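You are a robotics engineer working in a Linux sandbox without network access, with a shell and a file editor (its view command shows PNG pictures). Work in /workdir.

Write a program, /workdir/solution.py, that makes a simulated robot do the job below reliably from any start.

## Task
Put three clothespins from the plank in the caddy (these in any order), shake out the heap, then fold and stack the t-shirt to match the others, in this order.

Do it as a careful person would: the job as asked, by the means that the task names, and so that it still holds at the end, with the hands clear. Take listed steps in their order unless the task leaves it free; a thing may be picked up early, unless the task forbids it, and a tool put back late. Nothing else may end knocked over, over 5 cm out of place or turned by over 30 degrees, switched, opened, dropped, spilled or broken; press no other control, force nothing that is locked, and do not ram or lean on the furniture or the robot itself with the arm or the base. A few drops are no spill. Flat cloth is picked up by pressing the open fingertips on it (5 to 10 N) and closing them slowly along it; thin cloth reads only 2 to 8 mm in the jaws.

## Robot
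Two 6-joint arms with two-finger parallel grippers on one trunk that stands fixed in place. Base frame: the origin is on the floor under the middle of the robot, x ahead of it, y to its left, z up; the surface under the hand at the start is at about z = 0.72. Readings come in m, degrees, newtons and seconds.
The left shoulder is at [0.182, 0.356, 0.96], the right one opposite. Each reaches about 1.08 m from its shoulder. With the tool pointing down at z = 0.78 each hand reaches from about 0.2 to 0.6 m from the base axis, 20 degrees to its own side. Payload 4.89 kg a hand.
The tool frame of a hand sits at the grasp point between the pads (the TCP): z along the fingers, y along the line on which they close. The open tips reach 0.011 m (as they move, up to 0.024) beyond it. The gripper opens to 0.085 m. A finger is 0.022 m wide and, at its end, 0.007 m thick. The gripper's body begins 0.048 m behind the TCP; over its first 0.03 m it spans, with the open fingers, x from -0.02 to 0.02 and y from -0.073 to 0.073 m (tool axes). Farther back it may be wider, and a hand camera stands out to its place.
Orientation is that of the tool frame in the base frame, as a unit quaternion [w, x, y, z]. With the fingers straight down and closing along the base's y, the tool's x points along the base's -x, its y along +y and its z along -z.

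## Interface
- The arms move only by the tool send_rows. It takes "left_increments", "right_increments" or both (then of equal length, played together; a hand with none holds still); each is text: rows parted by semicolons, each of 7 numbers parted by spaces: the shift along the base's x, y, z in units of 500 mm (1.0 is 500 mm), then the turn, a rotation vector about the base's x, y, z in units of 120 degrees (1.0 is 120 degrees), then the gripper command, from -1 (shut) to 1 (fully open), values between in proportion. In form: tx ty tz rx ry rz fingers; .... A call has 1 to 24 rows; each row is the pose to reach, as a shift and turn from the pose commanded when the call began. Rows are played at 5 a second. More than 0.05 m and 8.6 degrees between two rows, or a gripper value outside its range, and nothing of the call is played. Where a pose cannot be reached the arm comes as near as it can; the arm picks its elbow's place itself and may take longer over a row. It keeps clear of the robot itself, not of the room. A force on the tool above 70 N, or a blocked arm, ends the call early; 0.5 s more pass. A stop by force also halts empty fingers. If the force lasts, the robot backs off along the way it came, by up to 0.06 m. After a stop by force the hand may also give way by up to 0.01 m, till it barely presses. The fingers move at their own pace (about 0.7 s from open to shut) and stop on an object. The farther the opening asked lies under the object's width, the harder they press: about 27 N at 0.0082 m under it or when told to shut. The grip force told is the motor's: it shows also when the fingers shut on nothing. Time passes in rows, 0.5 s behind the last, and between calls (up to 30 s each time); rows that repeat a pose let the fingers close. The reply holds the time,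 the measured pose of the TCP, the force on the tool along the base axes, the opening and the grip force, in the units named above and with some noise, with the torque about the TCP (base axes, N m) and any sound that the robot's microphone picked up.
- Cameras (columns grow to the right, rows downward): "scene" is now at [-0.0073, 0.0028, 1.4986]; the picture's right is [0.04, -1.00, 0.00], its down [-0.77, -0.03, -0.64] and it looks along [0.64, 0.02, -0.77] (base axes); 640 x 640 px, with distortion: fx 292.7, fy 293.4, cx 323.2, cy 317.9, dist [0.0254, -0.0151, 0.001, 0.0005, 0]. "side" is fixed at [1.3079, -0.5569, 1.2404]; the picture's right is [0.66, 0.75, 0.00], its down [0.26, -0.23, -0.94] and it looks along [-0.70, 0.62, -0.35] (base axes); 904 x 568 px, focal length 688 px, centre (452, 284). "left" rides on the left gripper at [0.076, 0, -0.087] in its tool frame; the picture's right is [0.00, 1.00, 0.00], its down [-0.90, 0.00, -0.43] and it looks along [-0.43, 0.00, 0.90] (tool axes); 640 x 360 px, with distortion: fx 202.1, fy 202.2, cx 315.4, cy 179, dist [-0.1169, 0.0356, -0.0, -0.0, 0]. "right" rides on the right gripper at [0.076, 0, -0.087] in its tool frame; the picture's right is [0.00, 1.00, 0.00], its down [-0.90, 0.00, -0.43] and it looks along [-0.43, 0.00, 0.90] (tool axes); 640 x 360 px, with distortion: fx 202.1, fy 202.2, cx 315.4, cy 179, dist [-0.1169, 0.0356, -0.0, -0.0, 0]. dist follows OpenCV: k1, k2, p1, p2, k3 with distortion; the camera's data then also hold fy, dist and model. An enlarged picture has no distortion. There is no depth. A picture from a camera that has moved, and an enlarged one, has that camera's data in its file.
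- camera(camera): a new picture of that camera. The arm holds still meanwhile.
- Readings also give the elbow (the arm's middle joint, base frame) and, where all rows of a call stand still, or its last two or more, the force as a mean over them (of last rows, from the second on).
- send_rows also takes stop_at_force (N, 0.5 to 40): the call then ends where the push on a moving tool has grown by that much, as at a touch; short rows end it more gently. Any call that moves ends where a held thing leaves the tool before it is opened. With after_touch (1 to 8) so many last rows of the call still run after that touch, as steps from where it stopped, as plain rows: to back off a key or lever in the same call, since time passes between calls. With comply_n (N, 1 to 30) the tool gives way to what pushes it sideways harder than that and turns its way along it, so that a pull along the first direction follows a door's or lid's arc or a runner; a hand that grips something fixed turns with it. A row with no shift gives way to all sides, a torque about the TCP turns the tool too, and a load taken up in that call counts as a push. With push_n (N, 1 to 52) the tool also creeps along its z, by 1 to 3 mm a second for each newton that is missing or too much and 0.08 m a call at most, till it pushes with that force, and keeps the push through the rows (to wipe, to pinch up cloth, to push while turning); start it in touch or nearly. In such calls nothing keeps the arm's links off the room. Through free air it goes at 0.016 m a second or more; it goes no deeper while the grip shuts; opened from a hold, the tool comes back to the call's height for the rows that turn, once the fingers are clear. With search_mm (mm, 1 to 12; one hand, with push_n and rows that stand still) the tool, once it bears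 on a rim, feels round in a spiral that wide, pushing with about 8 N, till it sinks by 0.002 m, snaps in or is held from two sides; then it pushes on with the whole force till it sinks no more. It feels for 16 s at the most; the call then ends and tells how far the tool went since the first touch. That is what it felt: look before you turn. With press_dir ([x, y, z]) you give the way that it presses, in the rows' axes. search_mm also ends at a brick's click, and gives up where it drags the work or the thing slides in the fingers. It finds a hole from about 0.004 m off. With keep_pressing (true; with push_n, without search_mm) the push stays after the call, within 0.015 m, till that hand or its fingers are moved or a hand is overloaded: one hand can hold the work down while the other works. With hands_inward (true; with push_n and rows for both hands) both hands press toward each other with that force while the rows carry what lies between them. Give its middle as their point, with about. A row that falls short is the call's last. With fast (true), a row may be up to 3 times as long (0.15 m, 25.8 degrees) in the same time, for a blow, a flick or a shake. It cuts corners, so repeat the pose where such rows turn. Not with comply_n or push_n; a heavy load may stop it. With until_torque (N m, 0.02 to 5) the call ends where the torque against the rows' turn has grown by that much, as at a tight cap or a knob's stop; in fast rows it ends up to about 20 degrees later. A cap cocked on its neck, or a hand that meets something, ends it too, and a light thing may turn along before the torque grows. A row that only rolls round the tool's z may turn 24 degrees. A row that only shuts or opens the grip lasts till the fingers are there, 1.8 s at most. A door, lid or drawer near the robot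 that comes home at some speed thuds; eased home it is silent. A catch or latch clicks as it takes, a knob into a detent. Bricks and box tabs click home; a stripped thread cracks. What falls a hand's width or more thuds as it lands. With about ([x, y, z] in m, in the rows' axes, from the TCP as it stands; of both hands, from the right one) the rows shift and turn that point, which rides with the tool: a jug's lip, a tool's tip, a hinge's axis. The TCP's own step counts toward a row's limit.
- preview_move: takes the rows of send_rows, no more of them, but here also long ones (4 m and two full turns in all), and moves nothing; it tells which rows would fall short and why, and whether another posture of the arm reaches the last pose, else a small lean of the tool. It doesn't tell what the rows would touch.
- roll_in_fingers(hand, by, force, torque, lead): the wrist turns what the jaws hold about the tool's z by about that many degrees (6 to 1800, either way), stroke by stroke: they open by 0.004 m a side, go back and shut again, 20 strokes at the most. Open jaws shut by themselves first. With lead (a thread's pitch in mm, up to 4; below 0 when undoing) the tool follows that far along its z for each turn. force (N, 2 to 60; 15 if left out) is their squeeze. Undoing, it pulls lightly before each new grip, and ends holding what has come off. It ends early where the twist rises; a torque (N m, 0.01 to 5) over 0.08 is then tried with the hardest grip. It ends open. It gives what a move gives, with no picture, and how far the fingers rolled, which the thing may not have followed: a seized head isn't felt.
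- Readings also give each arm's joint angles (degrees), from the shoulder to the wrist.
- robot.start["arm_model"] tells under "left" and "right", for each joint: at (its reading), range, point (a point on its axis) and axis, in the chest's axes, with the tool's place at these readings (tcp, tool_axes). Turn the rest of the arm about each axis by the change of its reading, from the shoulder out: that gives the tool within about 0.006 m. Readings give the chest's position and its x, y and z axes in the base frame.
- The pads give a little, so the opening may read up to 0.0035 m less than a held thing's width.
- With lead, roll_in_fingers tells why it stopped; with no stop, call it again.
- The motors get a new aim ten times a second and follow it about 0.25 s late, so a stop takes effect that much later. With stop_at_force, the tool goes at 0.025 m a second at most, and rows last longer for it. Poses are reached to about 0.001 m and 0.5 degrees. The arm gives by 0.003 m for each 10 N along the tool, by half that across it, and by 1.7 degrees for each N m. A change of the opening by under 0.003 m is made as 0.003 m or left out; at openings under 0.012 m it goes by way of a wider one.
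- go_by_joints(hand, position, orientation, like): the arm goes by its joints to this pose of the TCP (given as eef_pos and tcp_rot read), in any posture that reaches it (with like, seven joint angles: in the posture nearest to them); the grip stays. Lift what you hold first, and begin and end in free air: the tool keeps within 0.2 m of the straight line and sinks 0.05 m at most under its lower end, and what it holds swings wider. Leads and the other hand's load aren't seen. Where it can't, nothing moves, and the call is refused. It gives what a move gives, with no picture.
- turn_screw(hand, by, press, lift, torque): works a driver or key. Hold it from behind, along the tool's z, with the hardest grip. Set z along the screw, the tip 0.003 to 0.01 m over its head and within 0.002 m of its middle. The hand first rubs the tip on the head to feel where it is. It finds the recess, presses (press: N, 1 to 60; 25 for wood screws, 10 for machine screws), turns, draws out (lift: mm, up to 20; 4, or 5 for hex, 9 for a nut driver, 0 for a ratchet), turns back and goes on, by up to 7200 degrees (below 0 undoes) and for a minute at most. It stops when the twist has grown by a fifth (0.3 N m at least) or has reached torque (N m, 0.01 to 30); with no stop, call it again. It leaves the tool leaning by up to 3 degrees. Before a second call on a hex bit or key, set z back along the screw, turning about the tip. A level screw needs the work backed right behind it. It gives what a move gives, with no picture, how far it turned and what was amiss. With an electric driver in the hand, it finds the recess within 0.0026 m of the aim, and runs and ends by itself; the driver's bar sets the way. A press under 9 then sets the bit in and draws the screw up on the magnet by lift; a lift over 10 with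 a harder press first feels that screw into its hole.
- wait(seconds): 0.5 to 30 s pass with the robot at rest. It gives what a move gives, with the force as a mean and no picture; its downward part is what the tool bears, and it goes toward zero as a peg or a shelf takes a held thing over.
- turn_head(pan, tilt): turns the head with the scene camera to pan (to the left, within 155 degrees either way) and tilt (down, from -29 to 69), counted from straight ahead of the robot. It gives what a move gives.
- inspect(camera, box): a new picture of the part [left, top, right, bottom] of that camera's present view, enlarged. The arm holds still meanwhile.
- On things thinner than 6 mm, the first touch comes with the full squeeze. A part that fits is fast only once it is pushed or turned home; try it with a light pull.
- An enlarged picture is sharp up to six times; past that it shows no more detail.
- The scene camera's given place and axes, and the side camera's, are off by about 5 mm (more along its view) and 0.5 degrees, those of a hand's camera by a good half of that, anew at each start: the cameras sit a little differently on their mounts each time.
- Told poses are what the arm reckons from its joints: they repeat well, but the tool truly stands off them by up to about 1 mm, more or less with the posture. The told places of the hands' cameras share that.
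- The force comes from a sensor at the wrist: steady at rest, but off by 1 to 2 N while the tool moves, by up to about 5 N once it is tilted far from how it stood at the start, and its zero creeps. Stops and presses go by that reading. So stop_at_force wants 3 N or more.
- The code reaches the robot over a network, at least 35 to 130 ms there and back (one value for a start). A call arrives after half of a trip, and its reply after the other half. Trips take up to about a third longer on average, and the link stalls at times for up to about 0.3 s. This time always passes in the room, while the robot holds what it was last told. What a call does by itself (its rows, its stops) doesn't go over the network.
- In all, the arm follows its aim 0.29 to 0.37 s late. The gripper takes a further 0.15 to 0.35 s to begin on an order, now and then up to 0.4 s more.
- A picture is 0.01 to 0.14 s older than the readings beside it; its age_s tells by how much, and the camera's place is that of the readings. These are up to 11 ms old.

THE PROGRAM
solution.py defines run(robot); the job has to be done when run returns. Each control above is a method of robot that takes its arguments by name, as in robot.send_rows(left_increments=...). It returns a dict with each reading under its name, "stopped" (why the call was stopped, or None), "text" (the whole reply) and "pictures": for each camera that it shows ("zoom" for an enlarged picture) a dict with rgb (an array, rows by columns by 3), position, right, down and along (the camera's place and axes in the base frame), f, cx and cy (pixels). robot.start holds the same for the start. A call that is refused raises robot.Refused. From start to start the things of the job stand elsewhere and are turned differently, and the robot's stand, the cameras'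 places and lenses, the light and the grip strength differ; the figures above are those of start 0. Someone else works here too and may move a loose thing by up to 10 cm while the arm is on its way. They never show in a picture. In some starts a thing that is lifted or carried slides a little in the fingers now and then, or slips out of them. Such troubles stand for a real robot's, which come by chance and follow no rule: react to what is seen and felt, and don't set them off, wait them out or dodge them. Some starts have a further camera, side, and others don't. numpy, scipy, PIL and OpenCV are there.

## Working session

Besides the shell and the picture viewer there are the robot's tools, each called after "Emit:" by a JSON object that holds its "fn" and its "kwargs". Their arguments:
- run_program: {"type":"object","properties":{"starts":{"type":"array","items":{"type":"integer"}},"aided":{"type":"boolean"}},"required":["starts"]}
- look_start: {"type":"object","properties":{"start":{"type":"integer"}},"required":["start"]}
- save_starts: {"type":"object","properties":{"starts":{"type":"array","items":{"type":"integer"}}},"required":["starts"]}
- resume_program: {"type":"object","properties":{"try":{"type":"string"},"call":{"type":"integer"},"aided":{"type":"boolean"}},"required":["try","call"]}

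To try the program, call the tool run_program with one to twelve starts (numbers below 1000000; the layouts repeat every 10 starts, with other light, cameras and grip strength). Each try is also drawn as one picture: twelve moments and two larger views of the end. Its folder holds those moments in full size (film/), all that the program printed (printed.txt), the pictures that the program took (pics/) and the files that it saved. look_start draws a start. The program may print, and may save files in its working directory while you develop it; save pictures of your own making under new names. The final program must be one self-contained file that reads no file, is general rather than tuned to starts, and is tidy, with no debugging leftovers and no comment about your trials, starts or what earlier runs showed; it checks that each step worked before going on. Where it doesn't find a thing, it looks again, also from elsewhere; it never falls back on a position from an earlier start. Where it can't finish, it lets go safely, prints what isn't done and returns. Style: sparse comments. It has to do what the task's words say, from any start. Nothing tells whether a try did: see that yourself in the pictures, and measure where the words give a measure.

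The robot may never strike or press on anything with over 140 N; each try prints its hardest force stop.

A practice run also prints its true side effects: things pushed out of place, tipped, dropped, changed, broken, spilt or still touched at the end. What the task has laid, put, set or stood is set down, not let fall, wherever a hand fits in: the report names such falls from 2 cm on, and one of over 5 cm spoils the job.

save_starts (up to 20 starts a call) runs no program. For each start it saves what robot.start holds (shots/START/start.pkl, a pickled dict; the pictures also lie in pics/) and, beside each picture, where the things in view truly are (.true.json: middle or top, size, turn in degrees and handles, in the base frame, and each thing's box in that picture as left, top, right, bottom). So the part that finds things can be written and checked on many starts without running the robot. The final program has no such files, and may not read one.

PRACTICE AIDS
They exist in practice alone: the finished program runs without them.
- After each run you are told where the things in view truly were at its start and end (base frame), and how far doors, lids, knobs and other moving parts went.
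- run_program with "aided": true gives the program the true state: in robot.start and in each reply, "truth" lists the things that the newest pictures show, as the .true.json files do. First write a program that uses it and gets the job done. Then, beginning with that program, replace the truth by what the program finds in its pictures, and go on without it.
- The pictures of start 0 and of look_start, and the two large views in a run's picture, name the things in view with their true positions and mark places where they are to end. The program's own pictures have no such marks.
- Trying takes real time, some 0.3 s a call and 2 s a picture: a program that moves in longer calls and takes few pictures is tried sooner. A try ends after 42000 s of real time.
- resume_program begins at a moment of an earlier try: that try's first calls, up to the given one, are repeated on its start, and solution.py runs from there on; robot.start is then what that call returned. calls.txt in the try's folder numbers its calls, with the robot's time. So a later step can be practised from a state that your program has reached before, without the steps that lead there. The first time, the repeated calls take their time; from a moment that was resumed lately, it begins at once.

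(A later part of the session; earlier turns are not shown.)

```bash
cd /workdir && cat src/x_debug.py src/z_test1.py src/layouts.py mock.py ld.py t4.py mont.py mk.sh
```

```text
import time, pickle, traceback
def log(*a):
    with open('log.txt','a') as f: print(*a,file=f)
np.set_printoptions(precision=3,suppress=True,linewidth=200)
def show(x):
    if isinstance(x,Box): return 'Box(%s %.1f %.3f %.3f)'%(x.centre,x.yaw,x.length,x.width) if np.ndim(x.yaw)==0 else 'Boxes'
    if isinstance(x,(tuple,list)): return '('+', '.join(show(y) for y in x[:8])+')'
    if isinstance(x,dict): return '{'+', '.join('%s: %s'%(k,show(v)) for k,v in x.items())+'}' if 'rgb' not in x else 'pic'
    if isinstance(x,np.ndarray): return str(x).replace('\n','') if x.size<16 else 'arr%s'%(x.shape,)
    if isinstance(x,float): return '%.3f'%x
    if callable(x) or isinstance(x,(Grid,Scene)): return '_'
    return str(x)
class Timed:
    def __init__(s,r): s.r=r; s.start=r.start; s.Refused=r.Refused; s.t=r.start.get('time_s',0); s.n=0; s.truth=r.start.get('truth',[]); s.k=0; s.pics=0
    def __getattr__(s,k):
        def f(**kw):
            t=time.time(); o=getattr(s.r,k)(**kw); s.n+=1
            T=o.get('time_s',s.t); x=''
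            if k in('camera','inspect'):
                s.truth=o.get('truth',[]); x=kw['camera']
            if k=='send_rows':
                n=max(len(v.split(';')) for q,v in kw.items() if q.endswith('increments'))
                x='rows %d '%n+' '.join('%s %s F%s g%.4f/%.0f'%(h[0],np.array(o[h+'_eef_pos']),np.array(o[h+'_force']),o[h+'_finger_gap'],o[h+'_gripper_force']) for h in HANDS if h+'_increments' in kw)
                if o['stopped']: x+=' STOP '+o['stopped']
                tx=o.get('text','')
                for l in tx.split('\n'):
                    if any(w in l for w in('short','sound','heard','slow','nearest')): x+=' | '+l[:200]
            log('  [%d %s w%.0f t%.1f+%.1f] %s'%(s.n,k[:4],time.time()-t,s.t,T-s.t,x)); s.t=T
            return o
        return f
def truth(r,*names):
    for t in r.truth:
        if any(n in t['name'] for n in names): log('   truth',t['name'],t.get('centre'),t.get('yaw'),t.get('size',''))
def snap(rig,tag,pts,cam='scene'):
    r=rig.robot; c=rig.picture(cam); uv=project(c,np.array(pts,float)); h,w=c['rgb'].shape[:2]
    lo=np.clip(uv.min(0)-5,0,[w-20,h-20]); hi=np.clip(uv.max(0)+5,20,[w,h])
    z=r.inspect(camera=cam,box=[int(lo[0]),int(lo[1]),int(hi[0]),int(hi[1])])['pictures']['zoom']
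    r.k+=1; cv2.imwrite('d%02d_%s.jpg'%(r.k,tag),z['rgb'][...,::-1]); log('snap',r.k,tag)
def trace(cls,*names,tell=()):
    for n in names:
        def mk(n,f):
            def g(self,*a,**k):
                log('>',n,show(a),show(k) if k else '')
                try: o=f(self,*a,**k)
                except Trouble as e: log('!',n,e); raise
                if o is not None: log('<',n,show(o))
                if tell: truth(self.rig.robot,*tell)
                return o
            return g
        setattr(cls,n,mk(n,getattr(cls,n)))
def trace_fn(*names):
    for n in names:
        def mk(n,f):
            def g(*a,**k):
                o=f(*a,**k); log('=',n,show(o)); return o
            return g
        globals()[n]=mk(n,globals()[n])
def ticket():
    import os
    for i in range(99):
        try: os.mkdir('/tmp/ticket/%d'%i); return i
        except FileExistsError: pass
def run(robot):
    robot=Timed(robot); rig=Rig(robot)
    trace_fn('find_table','find_pile','find_plank','find_caddy','find_pins','fit_pin')
    trace(Scene,'see_pile',tell=('shirt',)); trace(Scene,'see_caddy',tell=('caddy',))
    trace(Pins,'search','count',tell=('pin',)); trace(Pins,'grip_for','pick','place','move_caddy','parking_place','way_for_caddy')
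    trace(Pile,'work_place','best_stroke','draw_out','push_home')
    try:
        scene=Scene(rig); pins=Pins(rig,scene); pile=Pile(rig,scene)
        pins.search(0)
        work=pile.work_place()
        home=scene.caddy.centre
        pins.move_caddy(pins.parking_place(work),0.03)
        pins.gather()
        pile.draw_out(work)
        pile.push_home(PILE_Z-0.012)
        pins.move_caddy(home,0.008)
        log('count',pins.count())
        rig.move({scene.inner:scene.rest(scene.inner)})
    except Exception as e:
        log(traceback.format_exc()); print(repr(e))
    print('time',robot.t,'calls',robot.n)
# heap, near, end, caddy, plank, pile
LAYOUTS={0:((.668,-.204),.31,-.39,(.521,.262,-140),(.85,.435,0),(.933,.692,4)),1:((.589,-.317),.21,-.5,(.489,.235,23),(.759,.293,-1),(.838,.592,0)),
2:((.626,-.714),.25,-.85,(.59,-.027,172),(.766,-.028,0),(.851,.253,4)),3:((.785,.112),.255,.31,(.655,-.36,-108),(.545,-.52,0),(.508,-.81,183)),
4:((.687,-.353),.3,-.5,(.762,.195,64),(.86,.295,-4),(.925,.583,1)),5:((.586,-.268),.3,-.46,(.701,.299,126),(.85,.375,0),(.93,.63,0)),
6:((.784,.017),.26,.2,(.835,-.808,100),(.581,-.614,1),(.474,-.88,181)),7:((.627,-.486),.26,-.65,(.48,.06,-13),(.81,.16,5),(.84,.44,7)),
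8:((.693,-.237),.31,-.39,(.458,.45,-15),(.834,.417,-6),(.917,.71,1)),9:((.596,-.39),.22,-.5,(.617,.219,-69),(.764,.318,-7),(.812,.601,8))}
import pickle,json,sys,os,numpy as np,cv2,types
from scipy.spatial.transform import Rotation as Rot
def load():
    m=types.ModuleType('sol'); exec(compile(open('/workdir/solution.py').read(),'/workdir/solution.py','exec'),m.__dict__); return m
def quat(q): return Rot.from_quat([q[1],q[2],q[3],q[0]])
def links(h,p,R):
    s=1 if h=='left' else -1; B=np.array([.06,.42*s,.96]); z=R.apply([0,0,1.]); C=p-.242*z; d=C-B
    phi=np.arctan2(d[1],d[0])+s*np.arcsin(.134/max(np.hypot(*d[:2]),.135)); r=np.array([np.cos(phi),np.sin(phi),0]); n=np.array([-r[1],r[0],0])
    k=np.cross(z,n); W=C-.1*k/np.linalg.norm(k); u=(W-B)@r; w=W[2]-B[2]; D=np.hypot(u,w)
    a=np.arctan2(w,u)+np.arccos(np.clip((.425**2+D*D-.392**2)/(2*.425*D),-1,1)); E=B+.425*(np.cos(a)*r+[0,0,np.sin(a)]); off=-s*n*.134
    segs=[(B-[0,0,.2],B+[0,0,.05],.075),(B+off,E+off,.062),(E+off,E,.06),(E,W-off,.048),(W-off*1.2,W+off*.3,.045),(W,C,.045),(C-.05*z,p-.09*z,.045),(p-.06*z-R.apply([0,.05,0]),p-.06*z+R.apply([0,.05,0]),.022),(p-.06*z,p+.015*z,.015),(p-.087*z,p-.087*z+R.apply([.076,0,0]),.022)]
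    pts=np.array([[*(a+(b-a)*t),rr] for a,b,rr in segs for t in np.linspace(0,1,9)])
    return pts,D*np.sign(u+.05),np.degrees(phi)
class Mock:
    class Refused(Exception): pass
    def __init__(s,n):
        s.start=pickle.load(open(f'/workdir/shots/{n}/start.pkl','rb')); s.start['truth']=json.load(open(f'/workdir/shots/{n}/pics/000_scene.true.json'))['things']; s.st=dict(s.start); s.st['stopped']=None; s.n=0; s.tag=''
    def send_rows(s,**kw):
        s.n+=1; T={}; n=0; msg={}
        for h in('left','right'):
            p0=np.array(s.st[h+'_eef_pos']);R0=quat(s.st[h+'_tcp_rot']); T[h]=[(p0,R0)]
            if h+'_increments' in kw:
                rows=np.array([[float(v) for v in r.split()] for r in kw[h+'_increments'].split(';')]); n=len(rows); assert n<=24 and np.isfinite(rows).all()
                k=3 if kw.get('fast') else 1
                for r in rows:
                    p=p0+r[:3]*.5;R=Rot.from_rotvec(r[3:6]*120,degrees=True)*R0; pp,RR=T[h][-1]
                    assert np.linalg.norm(p-pp)<=.05*k and np.degrees((R*RR.inv()).magnitude())<=8.6*k,(p,pp,np.degrees((R*RR.inv()).magnitude())); T[h].append((p,R))
                q=R.as_quat(); s.st[h+'_eef_pos']=list(p); s.st[h+'_tcp_rot']=[q[3],*q[:3]]; s.st[h+'_finger_gap']=max((rows[-1,6]+1)*.0425,.004)
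        for i in range(1,n+1):
            L={}
            for h in T:
                p,R=T[h][min(i,len(T[h])-1)]; L[h],D,phi=links(h,p,R)
                if not .135<D<.815 and len(T[h])>1: msg['reach '+h]=(p.round(2),D.round(3))
                low=(L[h][9:,2]-L[h][9:,3]); low=np.delete(low,np.s_[63:72]).min()
                if low<.73: msg['low '+h]=round(low,3)
                z=R.apply([0,0,1.]); nn=np.array([-np.sin(np.radians(phi)),np.cos(np.radians(phi)),0]); k=np.cross(z,nn); k/=np.linalg.norm(k); x=R.apply([1.,0,0])
                j6=np.degrees(np.arctan2(np.cross(k,-x)@z,k@-x))
                if abs(j6)>165: msg['j6 '+h]=round(j6)
                mast=np.hypot(L[h][:,0],L[h][:,1])-L[h][:,3]
                if mast.min()<.08: msg['mast '+h]=round(mast.min(),2)
            a,b=L['left'],L['right']; d=np.linalg.norm(a[:,None,:3]-b[None,:,:3],axis=-1)-a[:,None,3]-b[None,:,3]
            if d.min()<min(.045,msg.get('clear',(9,))[0]): ij=np.unravel_index(d.argmin(),d.shape); msg['clear']=(round(d.min(),3),int(ij[0]//9),int(ij[1]//9),i)
        if msg: print('  call',s.n,s.tag,msg)
        s.st['time_s']+=n*.2+.7
        return dict(s.st)
    def camera(s,camera): return {'pictures':s.start['pictures'],'truth':s.start['truth']}
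    def inspect(s,camera,box): return {'pictures':{'zoom':s.start['pictures'][camera]},'truth':s.start['truth']}
    def __getattr__(s,k): return lambda **kw: dict(s.st)
def fake(m,R):
    S=m.Shirt; st={'stage':None,'n':0}
    for name in('hang_up','open_diagonal','lay_by_side','lay_by_hem','fold_sides','fold_in','fold_up','stack'):
        def mk(name,f):
            def g(self,*a,**k):
                if name=='fold_in': st['folds']=st.get('folds',[])+[float(a[0].local(list(a[1].values())[0][0])[0])]
                else: st['stage']=name; st['n']=0; R.tag=name
                return f(self,*a,**k)
            return g
        if hasattr(S,name): setattr(S,name,mk(name,getattr(S,name)))
    half=[(0,.237),(.43,.237),(.41,.27),(.51,.345),(.62,.235),(.68,.09)]
    def poly(B,h): return np.array([B.at(a,b) for a,b in h]+[B.at(a,-b) for a,b in h[::-1]])
    def see(self,hands,z=0):
        s=st['stage']; st['n']+=1; P=self.rig.pose; B=self.spot
        if s=='hang_up' and not self.rig.holds(self.outer):
            t=[t for t in R.start['truth'] if t['name']=='orange t-shirt'][0]; pl=np.array(t['corners'])[:,:2]
        elif s=='hang_up':
            w=m.unit(P[self.outer][4:6]); e=P[self.outer][:2]; pl=np.array([e-.47*w,e-.2*w+.08*m.left_of(w),e-.2*w-.08*m.left_of(w)])
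        elif s=='open_diagonal':
            a=P[self.inner][:2]; pl=np.array([a,a+[0,self.side*.7],a+[.44,self.side*.3]])
        elif s=='lay_by_side':
            pl=poly(self.hem,half)
        elif s=='lay_by_hem': pl=poly(B,half)
        elif s=='fold_sides':
            f=st.get('folds',[]); lo=.143 if any(x<.2 for x in f) else .237
            pl=poly(B,[(0,lo)]+([(.43,.143),(.66,.143),(.68,.09)] if any(x>.3 for x in f) else half[1:]))
        else: pl=poly(B,[(.31,.143),(.66,.143),(.68,.09)])
        g=self.grid; im=np.zeros(g.xy.shape[:2],np.uint8); cv2.fillPoly(im,[np.round((pl-g.xy[0,0])/g.cell).astype(np.int32)[:,::-1].copy()],1)
        self.points=g.xy[im>0]; self.ink=0.; return self.points
    S.see=see; S.front_shows=lambda self,*a: self.side<0
    ta=S.tauten
    def tauten(self,c,a,z,w,most): return ta(self,c,a,z,w,0.7 if most>.72 else w+.04)
    S.tauten=tauten
if __name__=='__main__':
    os.makedirs('/tmp/mock',exist_ok=True); os.chdir('/tmp/mock')
    for n in sys.argv[1:]:
        print('start',n); os.system('rm -f /tmp/mock/*'); m=load(); R=Mock(n); fake(m,R); m.run(R); print(open('log.txt').readline().strip())
import pickle,glob,os,sys,types,numpy as np,cv2
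from mont import mont
def mod(*files):
    m=types.ModuleType('sol'); exec(compile(''.join(open('/workdir/src/'+f).read() for f in files),'sol','exec'),m.__dict__); return m
def pk(run,tag): return pickle.load(open(f'/workdir/runs/{run}/{tag}.pkl','rb'))
ST=[0,1,2,3,4,5,6,7,8,9,13,16]
import json,re
def pic(path):
    d=json.load(open(path[:-4]+'.json')); d['rgb']=cv2.imread(path)[...,::-1].copy(); return d
def pics(run,pat='*'): return [pic(f) for f in sorted(glob.glob(f'/workdir/runs/{run}/pics/{pat}.png'))]
import sys,time; sys.path.insert(0,'/workdir')
from ld import *
M=mod('a_rig.py','b_see.py','c_scene.py','d_pins.py','e_pile.py'); globals().update({k:v for k,v in vars(M).items() if k[0]!='_'})
np.set_printoptions(precision=3,suppress=True,linewidth=200)
L=mod('layouts.py').LAYOUTS
def known(k):
    h,n,e,c,p,q=L[k]; S=Scene.__new__(Scene); S.table=Box((n+.415,e-np.sign(e)*.645),0.,.83,1.29); S.caddy=Box(c[:2],c[2],.135,.135); S.plank=Box(p[:2],p[2],.32,.15); S.pile=Box(q[:2],q[2],.354,.278)
    S.inner='left' if S.pile.centre[1]>S.table.centre[1] else 'right'; S.outer,S.side=OTHER[S.inner],-SIDE[S.inner]; S.near=n; S.end=e
    S.bench=Box(S.table.at(0,-S.side*(.645+.53)),0.,2.,1.); S.board=Box(S.pile.at(-.008),S.pile.yaw,.37,.3); return S
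def canvas(S):
    im=np.full((330,460,3),255,np.uint8); c=S.table.centre[1]
    def px(p): p=np.array(p); return np.round(np.stack([230-(p[...,1]-c)*280,340-p[...,0]*280-20],-1)).astype(np.int32)
    def box(B,col,t=1):
        cv2.polylines(im,[px(B.rim()[[0,1,3,2]])],True,col,t)
        if B.length>.35 and B.length<.7: cv2.circle(im,tuple(map(int,px(B.at(-B.length/2+.03)))),4,col,1)
    for B,col in ((S.table,(0,0,0)),(S.plank,(0,180,200)),(S.board,(60,90,120)),(S.caddy,(255,150,150))): box(B,col)
    for h in HANDS: cv2.circle(im,tuple(map(int,px(AXIS[h]))),20,(100,100,100),1)
    return im,px,box
if __name__=='__main__':
  ims=[]
  for k in range(10):
    S=known(k); P=Pile(None,S); t0=time.time(); W=P.work_place(); N=Pins(None,S); pins={}
    for t in ('high_s','midz0','midz1'):
        for q in pk('013_start%d'%k,t)[1]:
            if q['name']=='clothespin': pins[tuple(q['centre'])]=q
    N.loose=[Box(q['centre'][:2],q['yaw'],.08,.018) for q in pins.values()]
    park=N.parking_place(W); via=N.way_for_caddy(S.caddy.centre,park); im,px,box=canvas(S); box(W,(0,0,255),2)
    cv2.polylines(im,[px([S.caddy.centre,via,park])],False,(255,0,0),1); S.caddy=Box(park,S.caddy.yaw,.135,.135); box(S.caddy,(255,0,0))
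    print(k,'work',W.centre,W.yaw,'cost %.1f'%P.work_cost(W),'park',park,'%.1fs'%(time.time()-t0))
    for p in N.loose:
        box(p,(0,100,0)); g,m=N.grip_for(p); print('     pin',p.centre,p.yaw,'R%.2f'%reach(S.inner,p.centre),g,m,'clash %.1f'%S.clash(S.inner,g))
    ims.append(im)
  mont(ims,'v/m.jpg',4,330)
import sys,cv2,numpy as np
def mont(files,out,cols=3,h=420):
    ims=[]
    for f in files:
        im=cv2.imread(f) if isinstance(f,str) else f
        im=cv2.resize(im,(int(im.shape[1]*h/im.shape[0]),h),interpolation=cv2.INTER_AREA)
        if isinstance(f,str): cv2.putText(im,f.split('/')[-1][:-4],(4,16),0,.55,(0,255,255),1,cv2.LINE_AA)
        ims.append(im)
    rows=[np.hstack(ims[i:i+cols]) for i in range(0,len(ims),cols)]
    W=max(r.shape[1] for r in rows)
    cv2.imwrite(out,np.vstack([np.pad(r,((0,0),(0,W-r.shape[1]),(0,0))) for r in rows]))
if __name__=='__main__':
    mont(sys.argv[3:],'v/m.jpg',int(sys.argv[1]),int(sys.argv[2]))
#!/bin/bash
cd /workdir/src; cat "$@" > ../solution.py
```

```bash
cd /workdir && ls old old/src1 runs && cat old/src1/b_see.py old/src1/d_shirt.py
```

```text
old:
base.py
e1.py
e2.py
e3.py
mk.sh
mock.py
src1

old/src1:
a_rig.py
b_see.py
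d_shirt.py
e_fold.py
x_debug.py
z_exp10.py
z_exp4.py
z_exp5.py
z_exp6.py
z_exp7.py
z_exp8.py
z_exp9.py

runs:
002_start0
003_start0
004_start0
004_start1
004_start3
004_start7
005_start0
005_start1
005_start2
005_start3
005_start4
005_start5
005_start6
005_start7
005_start8
005_start9
006_start0
006_start3
006_start7
006_start8
006_start9
007_start1
007_start9
008_start8
009_start1
009_start9
010_start8
011_start8
012_start1
012_start9
013_start0
013_start1
013_start13
013_start16
013_start2
013_start3
013_start4
013_start5
013_start6
013_start7
013_start8
013_start9
014_start8
015_start0
015_start1
015_start2
015_start3
015_start4
015_start5
015_start6
015_start7
015_start8
015_start9
PRINT_LENGTH = 0.205


def project(picture, points):
    offset = points - np.array(picture['position'])
    depth = np.maximum(offset @ np.array(picture['along']), 1e-3)
    x, y = offset @ np.array(picture['right']) / depth, offset @ np.array(picture['down']) / depth
    if picture.get('dist') is not None:
        k1, k2, p1, p2, k3 = picture['dist']
        r2 = np.minimum(x * x + y * y, 6)
        scale = 1 + r2 * (k1 + r2 * (k2 + r2 * k3))
        x, y = x * scale + 2 * p1 * x * y + p2 * (r2 + 2 * x * x), y * scale + p1 * (r2 + 2 * y * y) + 2 * p2 * x * y
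    return np.stack([picture['f'] * x + picture['cx'], picture.get('fy', picture['f']) * y + picture['cy']], -1)


def sample(picture, points):
    """The picture's colours at a grid of points; black outside it."""
    pixels = np.clip(project(picture, points), -9, 9999).astype(np.float32)
    return cv2.remap(picture['rgb'], pixels[..., 0], pixels[..., 1], cv2.INTER_LINEAR).astype(np.float32)


def redness(colours):
    return np.log((colours[..., 0] + 4) / (colours[..., 1] + 4))


def disc(size):
    return cv2.getStructuringElement(cv2.MORPH_ELLIPSE, (size, size))


def opened(mask, size):
    return cv2.morphologyEx(mask.astype(np.uint8), cv2.MORPH_OPEN, disc(size)) > 0


def blobs(mask, least):
    """Connected parts of at least so many cells, the largest first."""
    count, labels, stats, _ = cv2.connectedComponentsWithStats(mask.astype(np.uint8))
    order = sorted(range(1, count), key=lambda i: -stats[i, cv2.CC_STAT_AREA])
    return [labels == i for i in order if stats[i, cv2.CC_STAT_AREA] >= least]


class Box:
    """A rectangle on the table."""

    def __init__(self, centre, along, length, width):
        self.centre, self.along, self.length, self.width = np.array(centre, float), np.array(along, float), length, width

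    def local(self, points):
        offset = points - self.centre
        return np.stack([offset @ self.along, offset @ left_of(self.along)], -1)

    def at(self, ahead, aside=0.0):
        return self.centre + ahead * self.along + aside * left_of(self.along)

    def distance(self, points):
        """Below zero inside."""
        beyond = np.abs(self.local(points)) - [self.length / 2, self.width / 2]
        return norm(np.maximum(beyond, 0)) + np.minimum(beyond.max(-1), 0)

    def corners(self):
        return np.array([self.at(a * self.length / 2, b * self.width / 2) for a, b in ((1, 1), (1, -1), (-1, -1), (-1, 1))])


class Grid:
    """Cells over a box, for looking at pictures from straight above."""

    def __init__(self, box, cell, margin=0.0):
        self.cell = cell
        ahead, aside = (np.arange(-size / 2 - margin, size / 2 + margin, cell) for size in (box.length, box.width))
        self.xy = box.at(ahead[:, None, None], aside[None, :, None])

    def warp(self, picture, z):
        return sample(picture, np.dstack([self.xy, np.full(self.xy.shape[:2], z)]))


def cloth_mask(colours):
    colours = cv2.GaussianBlur(colours, (0, 0), 0.8)
    red, lit = redness(colours), colours[..., 0] > 45
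    if lit.sum() < 50:
        return lit
    return opened(lit & (red > np.percentile(red[lit], 25) + 0.29), 3)


def print_area(colours, mask, cell):
    """Area of lettering on the cloth: darker and less red than around it, as shadows in folds are not."""
    colours = cv2.GaussianBlur(colours, (0, 0), 0.7)
    inner = cv2.erode(cv2.morphologyEx(mask.astype(np.uint8), cv2.MORPH_CLOSE, disc(9)), disc(int(0.04 / cell) | 1)) > 0
    size = int(0.09 / cell) | 1
    around = cv2.medianBlur(np.clip(colours, 0, 255).astype(np.uint8), size).astype(np.float32)
    ink = (colours[..., 0] < 0.86 * around[..., 0]) & (redness(colours) < redness(around) - 0.025)
    return (ink & inner).sum() * cell ** 2


def ink_of(colours, mask, cell):
    """How much darker than around it the cloth is where it is also less red, as lettering is and shadows are not."""
    colours = cv2.GaussianBlur(colours, (0, 0), 0.7)
    inner = cv2.erode(cv2.morphologyEx(mask.astype(np.uint8), cv2.MORPH_CLOSE, disc(int(0.035 / cell) | 1)), disc(5)) > 0
    around = cv2.medianBlur(np.clip(colours, 0, 255).astype(np.uint8), int(0.09 / cell) | 1).astype(np.float32)
    dark = 1 - colours[..., 0] / (around[..., 0] + 1)
    return np.clip(dark, 0, 0.3) * (inner & (dark > 0.1) & (redness(colours) < redness(around) - 0.02))


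def find_print(ink, grid, body):
    """The frame of the line of lettering, pointing to the side of the garment's middle; and how clear it is."""
    points, weights = grid.xy[ink > 0], ink[ink > 0] * grid.cell ** 2 / 0.3
    best, frame = 0, None
    for angle in np.arange(0, 180, 3.0) if len(points) > 20 else []:
        axes = Box(points.mean(0), toward(angle), 0, 0)
        cells = np.clip(np.round(axes.local(points) / 0.004).astype(int) + 150, 0, 299)
        image = np.zeros((300, 300), np.float32)
        np.add.at(image, tuple(cells.T), weights)
        band = cv2.boxFilter(image, -1, (int(PRINT_LENGTH / 0.004) | 1, 7), normalize=False)
        _, score, _, (column, row) = cv2.minMaxLoc(band - 0.5 * (np.roll(band, 7, 0) + np.roll(band, -7, 0)))
        if score > best:
            best, frame = score, Box(axes.at((row - 150) * 0.004, (column - 150) * 0.004), axes.along, 0.036, PRINT_LENGTH + 0.03)
    if frame is None:
        return None, 0
    for _ in range(2):
        inside = frame.distance(points) < 0
        ahead, aside = frame.local(points[inside]).T
        slope, offset = np.polyfit(aside, ahead, 1, w=np.sqrt(weights[inside]))
        middle = np.percentile(aside, [2, 98]).mean()
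        frame.centre, frame.along = frame.at(offset + slope * middle, middle), unit(frame.at(1, -slope) - frame.centre)
    frame.along = frame.along * np.sign(frame.local(body)[0])
    return frame, best / (0.028 * PRINT_LENGTH)


def tip_of(points, score):
    """The point with the highest score, and the way from it into the cloth."""
    tip = points[np.argsort(score)[-6:]].mean(0)
    return tip, unit(points[norm(points - tip) < 0.07].mean(0) - tip)


def outline(local, ahead, half=0.015):
    """Right and left edge of a band across points in a garment's frame."""
    aside = local[np.abs(local[:, 0] - ahead) < half, 1]
    if len(aside) < 20:
        raise Trouble('the shirt is not where its outline should be')
    low, high = np.percentile(aside, [1, 99])
    return np.array([low, high]) + (high - low) * np.array([-0.01, 0.01])


def find_hem(points, width):
    """Best fit of a square end of this width, with its body away from the robot: its frame and score."""
    cell, depth = 0.006, 0.3
    ahead, aside = np.meshgrid(np.arange(-0.05, depth, cell), np.arange(-width / 2 - 0.05, width / 2 + 0.05, cell), indexing='ij')
    inward = np.minimum(ahead, width / 2 - np.abs(aside))
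    inside, outside = (inward > 0.008) & (inward < 0.045), inward < -0.008
    template = (inside / inside.sum() - outside / outside.sum()).astype(np.float32)
    best = (-1, None)
    for angle in np.arange(-105, 106, 2.5):
        frame = Box(points.mean(0), toward(angle), 0, 0)
        cells = np.clip(np.round(frame.local(points) / cell).astype(int) + 100, 0, 199)
        image = np.zeros((200, 200), np.float32)
        image[cells[:, 0], cells[:, 1]] = 1
        _, score, _, (column, row) = cv2.minMaxLoc(cv2.matchTemplate(image, template, cv2.TM_CCORR))
        if score > best[0]:
            middle = frame.at((row - 100) * cell - ahead[0, 0], (column - 100) * cell - aside[0, 0])
            best = (score, Box(middle, frame.along, 0, width))
    return best[1], best[0]


BODY_WIDTH, BODY_LENGTH, SLEEVE_SPAN, SLEEVE_AT = 0.475, 0.68, 0.69, 0.51
JAW = 0.046


class Shirt:
    """Shakes the heap out, lays it face down, folds it and stacks it."""

    def __init__(self, rig, scene):
        self.rig, self.scene = rig, scene
        self.outer = 'left' if scene.heap[1] > scene.pile.centre[1] else 'right'
        self.inner, self.side = OTHER[self.outer], SIDE[self.outer]
        table = scene.table
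        self.near = table.centre[0] - table.length / 2
        self.end = table.centre[1] + self.side * table.width / 2
        blocked = np.vstack([scene.caddy.corners(), scene.plank.corners()])[:, 1]
        self.limit = self.side * (self.side * blocked).max()
        self.middle = (self.end + self.limit) / 2
        self.grid = Grid(table, 0.003, 0.01)
        self.free = scene.pile.distance(self.grid.xy) > 0.07
        self.spot = self.plan_spot()
        self.points, self.ink = None, 0.0

    def plan_spot(self):
        """Middle of the hem and direction of a flat shirt that is clear of things and within reach."""
        scene = self.scene
        x, y, angle = (a.ravel() for a in np.meshgrid(self.near + np.arange(0.02, 0.2, 0.01),
                                                      self.middle + np.arange(-0.25, 0.25, 0.01), np.arange(-35, 36, 2.5)))
        hem, along = np.stack([x, y], -1), toward(angle)

        def at(ahead, aside):
            return hem + ahead * along + aside * left_of(along)

        def over(value):
            return np.maximum(value, 0)

        cost = 0.0004 * np.abs(angle) + 0.1 * x
        for hand, s in SIDE.items():
            for ahead in np.arange(0, 0.63, 0.05):
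                edge = at(ahead, s * BODY_WIDTH / 2)
                cost += 2 * over(scene.table.distance(edge) + 0.025)
            cost += 0.5 * over(scene.table.distance(at(SLEEVE_AT, s * SLEEVE_SPAN / 2)) + 0.01)
            cost += 2 * over(0.36 - norm(at(0.03, -s * 0.085) - AXIS[hand]))
            cost += 2 * over(scene.table.distance(at(BODY_LENGTH, s * 0.12)) + 0.02)
            cost += 2 * over(norm(at(BODY_LENGTH, s * 0.22) - AXIS[hand]) - 0.99)
            cost += over(norm(at(0.58, s * 0.1) - AXIS[hand]) - 0.95)
            cost += 4 * over(0.3 - norm(at(0, s * 0.22) - AXIS[hand]))
        cost += 2 * over(norm(at(0.33, 0) - AXIS[self.inner]) - 0.92)
        for thing, body_weight, sleeve_weight in ((scene.caddy, 4, 2), (scene.plank, 0.6, 0.1)):
            corners = thing.corners()
            rim = np.vstack([corners, (corners + np.roll(corners, 1, 0)) / 2])[:, None] - hem
            ahead, aside = (rim * along).sum(-1), -self.side * (rim * left_of(along)).sum(-1)
            sleeve = np.interp(ahead, [0.34, 0.39, SLEEVE_AT, 0.64, 0.72], [0, 0.27, SLEEVE_SPAN / 2, 0.24, 0])
            cost += body_weight * over((BODY_WIDTH / 2 + 0.03 - aside) * (ahead < 0.7)).max(0)
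            cost += sleeve_weight * over(sleeve + 0.025 - aside).max(0)
        return Box(hem[cost.argmin()], along[cost.argmin()], 0, BODY_WIDTH)

    def see(self, hands, z=TABLE_Z + 0.004):
        """The cloth on the table, from the cameras of these hands."""
        mask, self.ink = False, 0.0
        for hand in hands:
            colours = self.grid.warp(self.rig.picture(hand), z)
            seen = cloth_mask(colours) & self.free
            mask = mask | seen
            self.ink = max(self.ink, print_area(colours, seen, self.grid.cell))
        parts = blobs(mask, 400)
        if not parts:
            raise Trouble('the shirt is not in sight')
        self.points = self.grid.xy[parts[0]]
        return self.points

    def hover(self, hand, xy, yaw, height=0.3):
        """A pose from which the hand's camera has xy in the clear middle of its view."""
        yaw = self.rig.nearest_yaw(hand, yaw, xy)
        return to(xy + (0.05 - 0.1 * height) * toward(yaw), TABLE_Z + height, yaw, (0, 0), OPEN)

    def overview(self, centre, along, *before, spread=0.19, height=0.42, z=TABLE_Z + 0.004):
        """Both hands look down on the garment, each from its own side."""
        poses = {}
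        for hand, s in SIDE.items():
            xy = centre + s * spread * left_of(along)
            xy = AXIS[hand] + unit(xy - AXIS[hand]) * min(norm(xy - AXIS[hand]), 0.86)
            poses[hand] = to(xy, TABLE_Z + height, heading(along) - 90 * s, (0, 0), OPEN)
        self.rig.move(*before, poses)
        return self.see(HANDS, z)

    def pinch(self, edges, jaw=JAW, slack=20, sweep=True, depth=0.002, yaws=None):
        """Takes up cloth at {hand: (edge point, way into the cloth)}; tells whether every hand has some."""
        rig, poses, ways = self.rig, {}, {}
        turns = np.arange(-slack, slack + 1, 5.0)
        for hand, (edge, inward) in edges.items():
            xy = edge + (jaw / 2 - 0.007) * inward
            on_plank = self.scene.plank.distance(xy + np.outer([-0.5, 0, 0.5], inward) * jaw).min() < 0.008
            z = (self.scene.plank_z if on_plank else TABLE_Z) - depth
            if yaws:
                options, penalties = yaws[hand] + turns, 0.7 * np.abs(turns)
            else:
                options = (wrap(heading(inward) + 90, 180) + np.array([-180, 0, 180])[:, None] + turns).ravel()
                penalties = 0.7 * np.abs(np.tile(turns, 3)) + 0.1 * np.abs(options - rig.pose[hand][3])
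            poses[hand], cost = grip_pose(hand, xy, z, options, penalties)
            if cost > 250:
                raise Trouble('the cloth is out of reach')
            closing = toward(poses[hand][3] + 90)
            ways[hand] = closing * np.sign(closing @ inward) * (jaw / 2 - 0.003) * sweep

        def leg(up, share, gap, **options):
            return {h: to(p[:2] + share * ways[h], p[2] + up, p[3], p[4:6], gap) for h, p in poses.items()} | options

        # The hand follows the closing, so that the finger on the cloth stands still and the shirt stays put.
        rig.move(leg(0.09, 0, jaw), leg(0.045, 0, jaw), leg(0.018, 0, jaw), leg(0.006, 0, jaw), leg(0, 0, jaw, rows=2),
                 leg(0, 0.35, 0.65 * jaw), leg(0, 0.7, 0.3 * jaw), leg(0.001, 1, 0.01), leg(0.001, 1, 0), leg(0.001, 1, 0))
        return all(rig.holds(hand) for hand in edges)

    def let_go(self, hands, gap=0.05, up=0.08):
        """The legs that open these hands and lift them off."""
        return [{h: to(gap=gap) for h in hands}, {h: to(z=self.rig.pose[h][2] + up) for h in hands} | {'pace': 0.04}]

    def take(self, find, thickest=0.02, **options):
        """Pinches where find() says, with a new look and a firmer press after a miss."""
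        for attempt in range(3):
            edges = find()
            looked = {hand: self.rig.pose[hand].copy() for hand in edges}
< truncated lines 360-384 >
...x(pull - 2.5, 0) / 150, 0.04)
        return width

    @staticmethod
    def shake(leg, z, stroke=0.08):
        """Legs for two sharp strokes down from z and back."""
        return [leg(z - down) for down in (stroke, 0, stroke, 0, 0)]

    def hang_up(self):
        """The outer hand lifts the heap by its farthest corner, shakes it and trails its lowest tip on the table."""
        rig, hand = self.rig, self.outer
        rig.move({hand: self.hover(hand, self.scene.heap, 0, 0.42)})

        def corner():
            points = self.see([hand], TABLE_Z + 0.015)
            score = norm(points - points.mean(0)) - np.maximum(norm(points - AXIS[hand]) - 0.95, 0)
            return {hand: tip_of(points, score - 5 * np.maximum(self.scene.table.distance(points) + 0.02, 0))}

        self.take(corner, jaw=0.06, slack=40, thickest=OPEN)
        top = np.array([self.near + 0.14, self.limit + self.side * 0.16])
        top[0] = max(top[0], AXIS[hand][0] + np.sqrt(max(0.5 ** 2 - (top[1] - AXIS[hand][1]) ** 2, 0)))
        way = unit(np.array([self.near + 0.66, self.end - self.side * 0.1]) - top)
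        yaw = rig.nearest_yaw(hand, heading(top - AXIS[hand]), top)
        start = rig.pose[hand][:2]
        rig.move({hand: to(z=TABLE_Z + 0.06), 'pace': 0.03}, {hand: to(start + 0.3 * (top - start), 1.15), 'pace': CARRY},
                 {hand: to(top, 1.6, yaw, 45 * arm_plane(hand, top))}, *self.shake(lambda z: {hand: to(z=z)}, 1.6))
        tip = top + 0.1 * way
        rig.move({hand: to(top + 0.1 * way, 1.49), 'pace': CARRY}, {hand: to(top + 0.35 * way, 1.31), 'pace': CARRY},
                 {hand: to(top + 0.58 * way, 1.2, tilt=20 * way), 'pace': CARRY},
                 {self.inner: self.hover(self.inner, tip, heading(way) + 90, 0.25)})

        def lowest():
            points = self.see([self.inner])
            return {self.inner: tip_of(points, -(points @ way))}

        self.take(lowest, slack=45, thickest=0.009)

    def open_diagonal(self):
        """Stretches the shirt between two opposite corners, lays it down and takes the corner that trails."""
        rig, outer, inner = self.rig, self.outer, self.inner
        across, y = np.array([0.0, 1.0]), self.middle + self.side * 0.03
        centre, width = np.array([self.near + 0.45, y]), min(self.span(), 0.66)
        yaws = {hand: rig.nearest_yaw(hand, 0, centre + s * 0.35 * across) for hand, s in SIDE.items()}
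        rig.move({inner: to(z=TABLE_Z + 0.06), 'pace': 0.03}, self.pair(centre, across, width, 1.36, yaws),
                 *self.shake(lambda z: self.pair(centre, across, width, z), 1.36))
        width = self.tauten(centre, across, 1.36, width, 0.76)
        first, last = np.array([self.near + 0.62, y]), np.array([self.near + 0.08, y])
        low = self.pair(last, across, width - 0.02, TABLE_Z + 0.04, pace=0.06)
        low[inner][2] += 0.1
        rig.move(*self.shake(lambda z: self.pair(centre, across, width, z), 1.36)[:-1],
                 self.pair(first, across, width, 1.24, pace=CARRY), low)
        far = np.array([self.near + 0.48, y - self.side * 0.05])
        rig.move(*self.let_go([outer]), {outer: self.hover(outer, far, 90, 0.28)})

        def trailing():
            points = self.see([outer])
            return {outer: tip_of(points, points @ toward(-12 * self.side))}

        self.take(trailing, slack=45, thickest=0.009)

    def front_shows(self, centre, across, width, z):
        """Whether the print of the hanging shirt faces the robot."""
        aside, drop = np.arange(-width / 2, width / 2 + 0.1, 0.003), np.arange(0.02, 0.5, 0.003)
        line = centre + self.side * aside[:, None] * across
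        points = np.dstack([np.tile(line, (len(drop), 1, 1)), np.tile(z - drop[:, None], len(aside))])
        colours = sample(self.rig.picture('scene'), points)
        red = redness(colours)
        return print_area(colours, (red > np.median(red) - 0.2) & (colours[..., 0] > 35), 0.003) > 0.0006

    def lay_by_side(self):
        """Lays the shirt, held along one side, face down and aslant, so that each hand can get at a hem corner."""
        rig = self.rig
        inward = min(-self.side * self.limit - 0.05, 0.66 - self.side * self.end, 0.3)
        slant = np.clip(np.degrees(np.arcsin(np.clip((inward + 0.23) / BODY_WIDTH, 0, 1))), 5, 28)
        along = toward(self.side * (90 - slant))
        across, outward = self.side * along, -self.side * left_of(along)
        far_corner = np.array([max(self.near + 0.05, 0.32) + BODY_WIDTH * outward[0] - 0.01, -self.side * inward])
        self.hem = Box(far_corner - BODY_WIDTH / 2 * outward, along, 0, BODY_WIDTH)
        width = self.span()
        far = far_corner + along * (width / 2 + 0.02)
        centre = far - 0.2 * outward
        yaws = {h: rig.nearest_yaw(h, heading(across), centre + s * width / 2 * across) for h, s in SIDE.items()}
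        rig.move({self.outer: to(z=TABLE_Z + 0.06), 'pace': 0.03}, self.pair(centre, across, width - 0.04, 1.4, yaws),
                 *self.shake(lambda z: self.pair(centre, across, width - 0.04, z), 1.4))
        width = self.tauten(centre, across, 1.4, width - 0.04, 0.68)
        near = far - 0.45 * outward
        first, last = (far + 0.04 * outward, near) if self.front_shows(centre, across, width, 1.4) else (near - 0.06 * outward, far)
        rig.move(*self.shake(lambda z: self.pair(centre, across, width, z), 1.4)[:-1],
                 self.pair(first, across, width, 1.27, pace=CARRY), self.pair(first, across, width, 1.22),
                 self.pair(last, across, width, TABLE_Z + 0.03, pace=0.06))
        self.overview(far_corner - 0.23 * outward + 0.2 * along, toward(self.side * 30), *self.let_go(HANDS))

    def hem_corners(self):
        hem, score = find_hem(self.points, BODY_WIDTH)
        if score < 0.6:
            raise Trouble('no hem to be seen')
        local, edges = hem.local(self.points), {}
        for hand, s in SIDE.items():
            close = norm(local - [0, s * BODY_WIDTH / 2]) < 0.1
            corner = self.points[close][np.argsort(local[close] @ [-1, s])[-4:]].mean(0)
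            edges[hand] = (corner - s * 0.022 * left_of(hem.along) - 0.002 * hem.along, hem.along)
        return hem, edges

    def lay_by_hem(self):
        """Lifts the shirt by both hem corners, shakes it and lays it out flat with the hem toward the robot."""
        rig, spot = self.rig, self.spot
        looks = iter([lambda: None, lambda: self.see(HANDS), lambda: self.see(HANDS)])

        def corners():
            next(looks)()
            return self.hem_corners()[1]

        angle = heading(self.hem_corners()[0].along)
        self.take(corners, slack=30, yaws={h: angle - 90 * s for h, s in SIDE.items()})
        across, width = left_of(spot.along), min(self.span() + 0.01, BODY_WIDTH - 0.025)
        yaws = {h: heading(spot.along) - 90 * s for h, s in SIDE.items()}
        centre, top = spot.at(0.42), TABLE_Z + BODY_LENGTH
        between = (rig.pose['left'][:2] + rig.pose['right'][:2] + 2 * centre) / 4
        rig.move({h: to(z=TABLE_Z + 0.06) for h in HANDS} | {'pace': 0.03},
                 self.pair(between, toward((angle + heading(spot.along)) / 2 + 90), width - 0.01, 1.15, pace=CARRY),
                 self.pair(centre, across, width, top + 0.13, yaws),
                 *self.shake(lambda z: self.pair(centre, across, width, z), top + 0.13))
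        rig.move(self.pair(spot.at(BODY_LENGTH), across, width, top + 0.01, pace=0.06),
                 self.pair(spot.at(BODY_LENGTH - 0.08), across, width, top - 0.07, pace=LAY),
                 self.pair(spot.at(0.08), across, width, TABLE_Z + 0.06, pace=0.06),
                 self.pair(spot.at(0.02), across, width, TABLE_Z + 0.015, pace=0.04))
        self.overview(spot.at(0.34), spot.along, *self.let_go(HANDS))

    def flat_frame(self):
        """The frame of the flat shirt, from the middle of its hem toward its collar; and its length."""
        hem, score = find_hem(self.points, BODY_WIDTH)
        local = hem.local(self.points)
        stations = np.arange(0.05, 0.38, 0.04)
        edges = np.array([outline(local, ahead) for ahead in stations])
        slope, offset = np.polyfit(stations, edges.mean(1), 1)
        frame = Box(hem.at(0, offset), unit(hem.at(1, slope) - hem.centre), 0, np.diff(edges).mean())
        local = frame.local(self.points)
        start = np.percentile(local[np.abs(local[:, 1]) < 0.14, 0], 0.5) - 0.003
        frame.centre = frame.at(start)
        frame.length = min(local[np.abs(local[:, 1] - s * 0.1) < 0.02, 0].max() for s in (1, -1)) - start
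        return frame, score

    def turn_over(self, hand, end, height, tilt):
        """Legs that carry a pinched edge over in an arc."""
        start = self.rig.pose[hand]
        radius = norm(end - start[:2]) / 2
        legs = []
        for angle in np.linspace(0, np.pi, 5 + int(radius / 0.03))[1:]:
            share = (1 - np.cos(angle)) / 2
            z = start[2] + share * (height - start[2]) + 0.72 * radius * np.sin(angle)
            legs.append({hand: to(start[:2] + share * (end - start[:2]), z, tilt=start[4:6] + share * (tilt - start[4:6]))})
        return legs

    def fold_in(self, frame, edges):
        """Pinches these edges and turns each over the fold line on its side."""
        rig, across, half = self.rig, left_of(frame.along), self.scene.pile.width / 2 - 0.004
        if not self.pinch(edges, slack=10):
            rig.move(*self.let_go(edges))
            return
        legs = []
        for hand, (edge, inward) in edges.items():
            s = SIDE[hand]
            ahead, aside = frame.local(edge + (JAW - 0.012) * inward)
            end = frame.at(ahead, s * (2 * half + 0.01) - aside)
            legs += self.turn_over(hand, end, TABLE_Z + 0.022, s * 15 * across)
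            legs += [{hand: to()}, {hand: to(gap=0.04)}, {hand: to(z=TABLE_Z + 0.09), 'pace': 0.04},
                     {hand: to(frame.at(ahead, s * 0.25), TABLE_Z + 0.16, tilt=(0, 0))}]
        rig.move(*legs)

    def fold_sides(self, frame):
        across = left_of(frame.along)

        def hem_edges():
            sides = outline(frame.local(self.points), 0.04)
            return {h: (frame.at(0.04, sides[int(s > 0)]), -s * across) for h, s in SIDE.items()
                    if s * sides[int(s > 0)] > self.scene.pile.width / 2 + 0.05}

        def sleeves():
            local, edges = frame.local(self.points), {}
            upper = local[:, 0] > 0.4
            for hand, s in SIDE.items():
                on_table = 5 * np.maximum(self.scene.table.distance(self.points[upper]) + 0.012, 0)
                tip, _ = tip_of(self.points[upper], s * local[upper, 1] - on_table - 0.1 * np.abs(local[upper, 0] - SLEEVE_AT))
                if s * frame.local(tip)[1] > self.scene.pile.width / 2 + 0.05:
                    edges[hand] = (tip, -s * across)
            return edges

        for find in self.fold_order(hem_edges, sleeves):
            edges = find()
            if edges:
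                self.fold_in(frame, edges)
                self.overview(frame.at(0.34), frame.along, height=0.3)

    def fold_order(self, hem_edges, sleeves):
        return hem_edges, sleeves, hem_edges, sleeves

    def fold_up(self, frame):
        """Turns the hem end of the strip over toward the collar."""
        rig, along = self.rig, frame.along
        looks = iter([lambda: None, lambda: self.see(HANDS), lambda: self.see(HANDS)])

        def corners():
            next(looks)()
            local, edges = frame.local(self.points), {}
            sides = outline(local, 0.05)
            for hand, s in SIDE.items():
                aside = sides[int(s > 0)] - s * 0.04
                edges[hand] = (frame.at(np.percentile(local[np.abs(local[:, 1] - aside) < 0.012, 0], 0.5), aside), along)
            self.grips = edges
            return edges

        self.take(corners, slack=0, yaws={h: heading(along) - 90 * s for h, s in SIDE.items()})
        local = frame.local(self.points)
        collar = np.mean([local[np.abs(local[:, 1] - s * 0.1) < 0.02, 0].max() for s in (1, -1)])
        fold = collar - (self.scene.pile.length - 0.005)
        arcs = []
        for hand in HANDS:
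            held = frame.local(self.grips[hand][0])[0] + JAW - 0.012
            end = frame.at(2 * fold - held - 0.014, frame.local(rig.pose[hand][:2])[1])
            arcs.append(self.turn_over(hand, end, TABLE_Z + 0.04, -20 * along))
        count = min(map(len, arcs))
        rig.move(*[a | b for a, b in zip(arcs[0][-count:], arcs[1][-count:])], {h: to() for h in HANDS})
        self.overview(frame.at(0.5), along, *self.let_go(HANDS, 0.04), height=0.3, z=TABLE_Z + 0.015)

    def stack(self, frame):
        """Lifts the folded shirt by its fold, and lays it on the pile collar first, which turns it face up."""
        rig, hand, pile, along = self.rig, self.inner, self.scene.pile, frame.along
        looks = iter([lambda: None, lambda: self.see(HANDS), lambda: self.see(HANDS)])
        turn = wrap(heading(pile.along) - heading(along))
        yaw = heading(along) - 90 * SIDE[hand]
        if abs(turn) > 90:
            turn = 180 * SIDE[hand] + wrap(turn + 180)

        def fold_edge():
            next(looks)()
            local = frame.local(self.points)
            start = np.percentile(local[:, 0], 1)
            aside = outline(local, start + 0.06).mean()
            self.length = np.percentile(local[:, 0], 99.5) - start
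            return {hand: (frame.at(local[np.abs(local[:, 1] - aside) < 0.03, 0].min(), aside), along)}

        xy = np.array([0.5, self.end])
        park = to(xy, 1.15, heading(xy - AXIS[self.outer]) - 60 * self.side)
        rig.move({self.outer: park})
        self.take(fold_edge, jaw=0.06, slack=25, thickest=OPEN, yaws={hand: yaw})
        length = self.length - 0.04
        start = rig.pose[hand].copy()
        legs = [{hand: to(start[:2] + length * (1 - np.cos(a)) * along, TABLE_Z + length * np.sin(a)), 'pace': LAY}
                for a in np.radians([20, 40, 60])]
        top = self.scene.pile_z
        first, last = pile.at(-pile.length / 2 - 0.02), pile.at(pile.length / 2 - 0.035)
        rig.move(*legs, {hand: to(start[:2] + 0.6 * length * along, top + length + 0.08, tilt=(0, 0)), 'pace': LAY},
                 {hand: to(first, yaw=start[3] + turn), 'pace': 0.07}, {hand: to(), 'rows': 3})
        rig.move({hand: to(first, top + length + 0.01), 'pace': 0.035},
                 {hand: to(last, top + 0.035, tilt=-25 * pile.along), 'pace': 0.035}, {hand: to()})
        back = -0.08 * finger_axis(rig.sent[hand][4:6])
        rig.move({hand: to(gap=0.05)}, {hand: to(last + back[:2], top + 0.045 + back[2]), 'pace': 0.03},
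                 {hand: self.hover(hand, pile.at(-0.05), 90, 0.4)})

    def do(self):
        self.hang_up()
        self.open_diagonal()
        self.lay_by_side()
        self.lay_by_hem()
        frame, score = self.flat_frame()
        self.fold_sides(frame)
        self.fold_up(frame)
        self.stack(frame)
```

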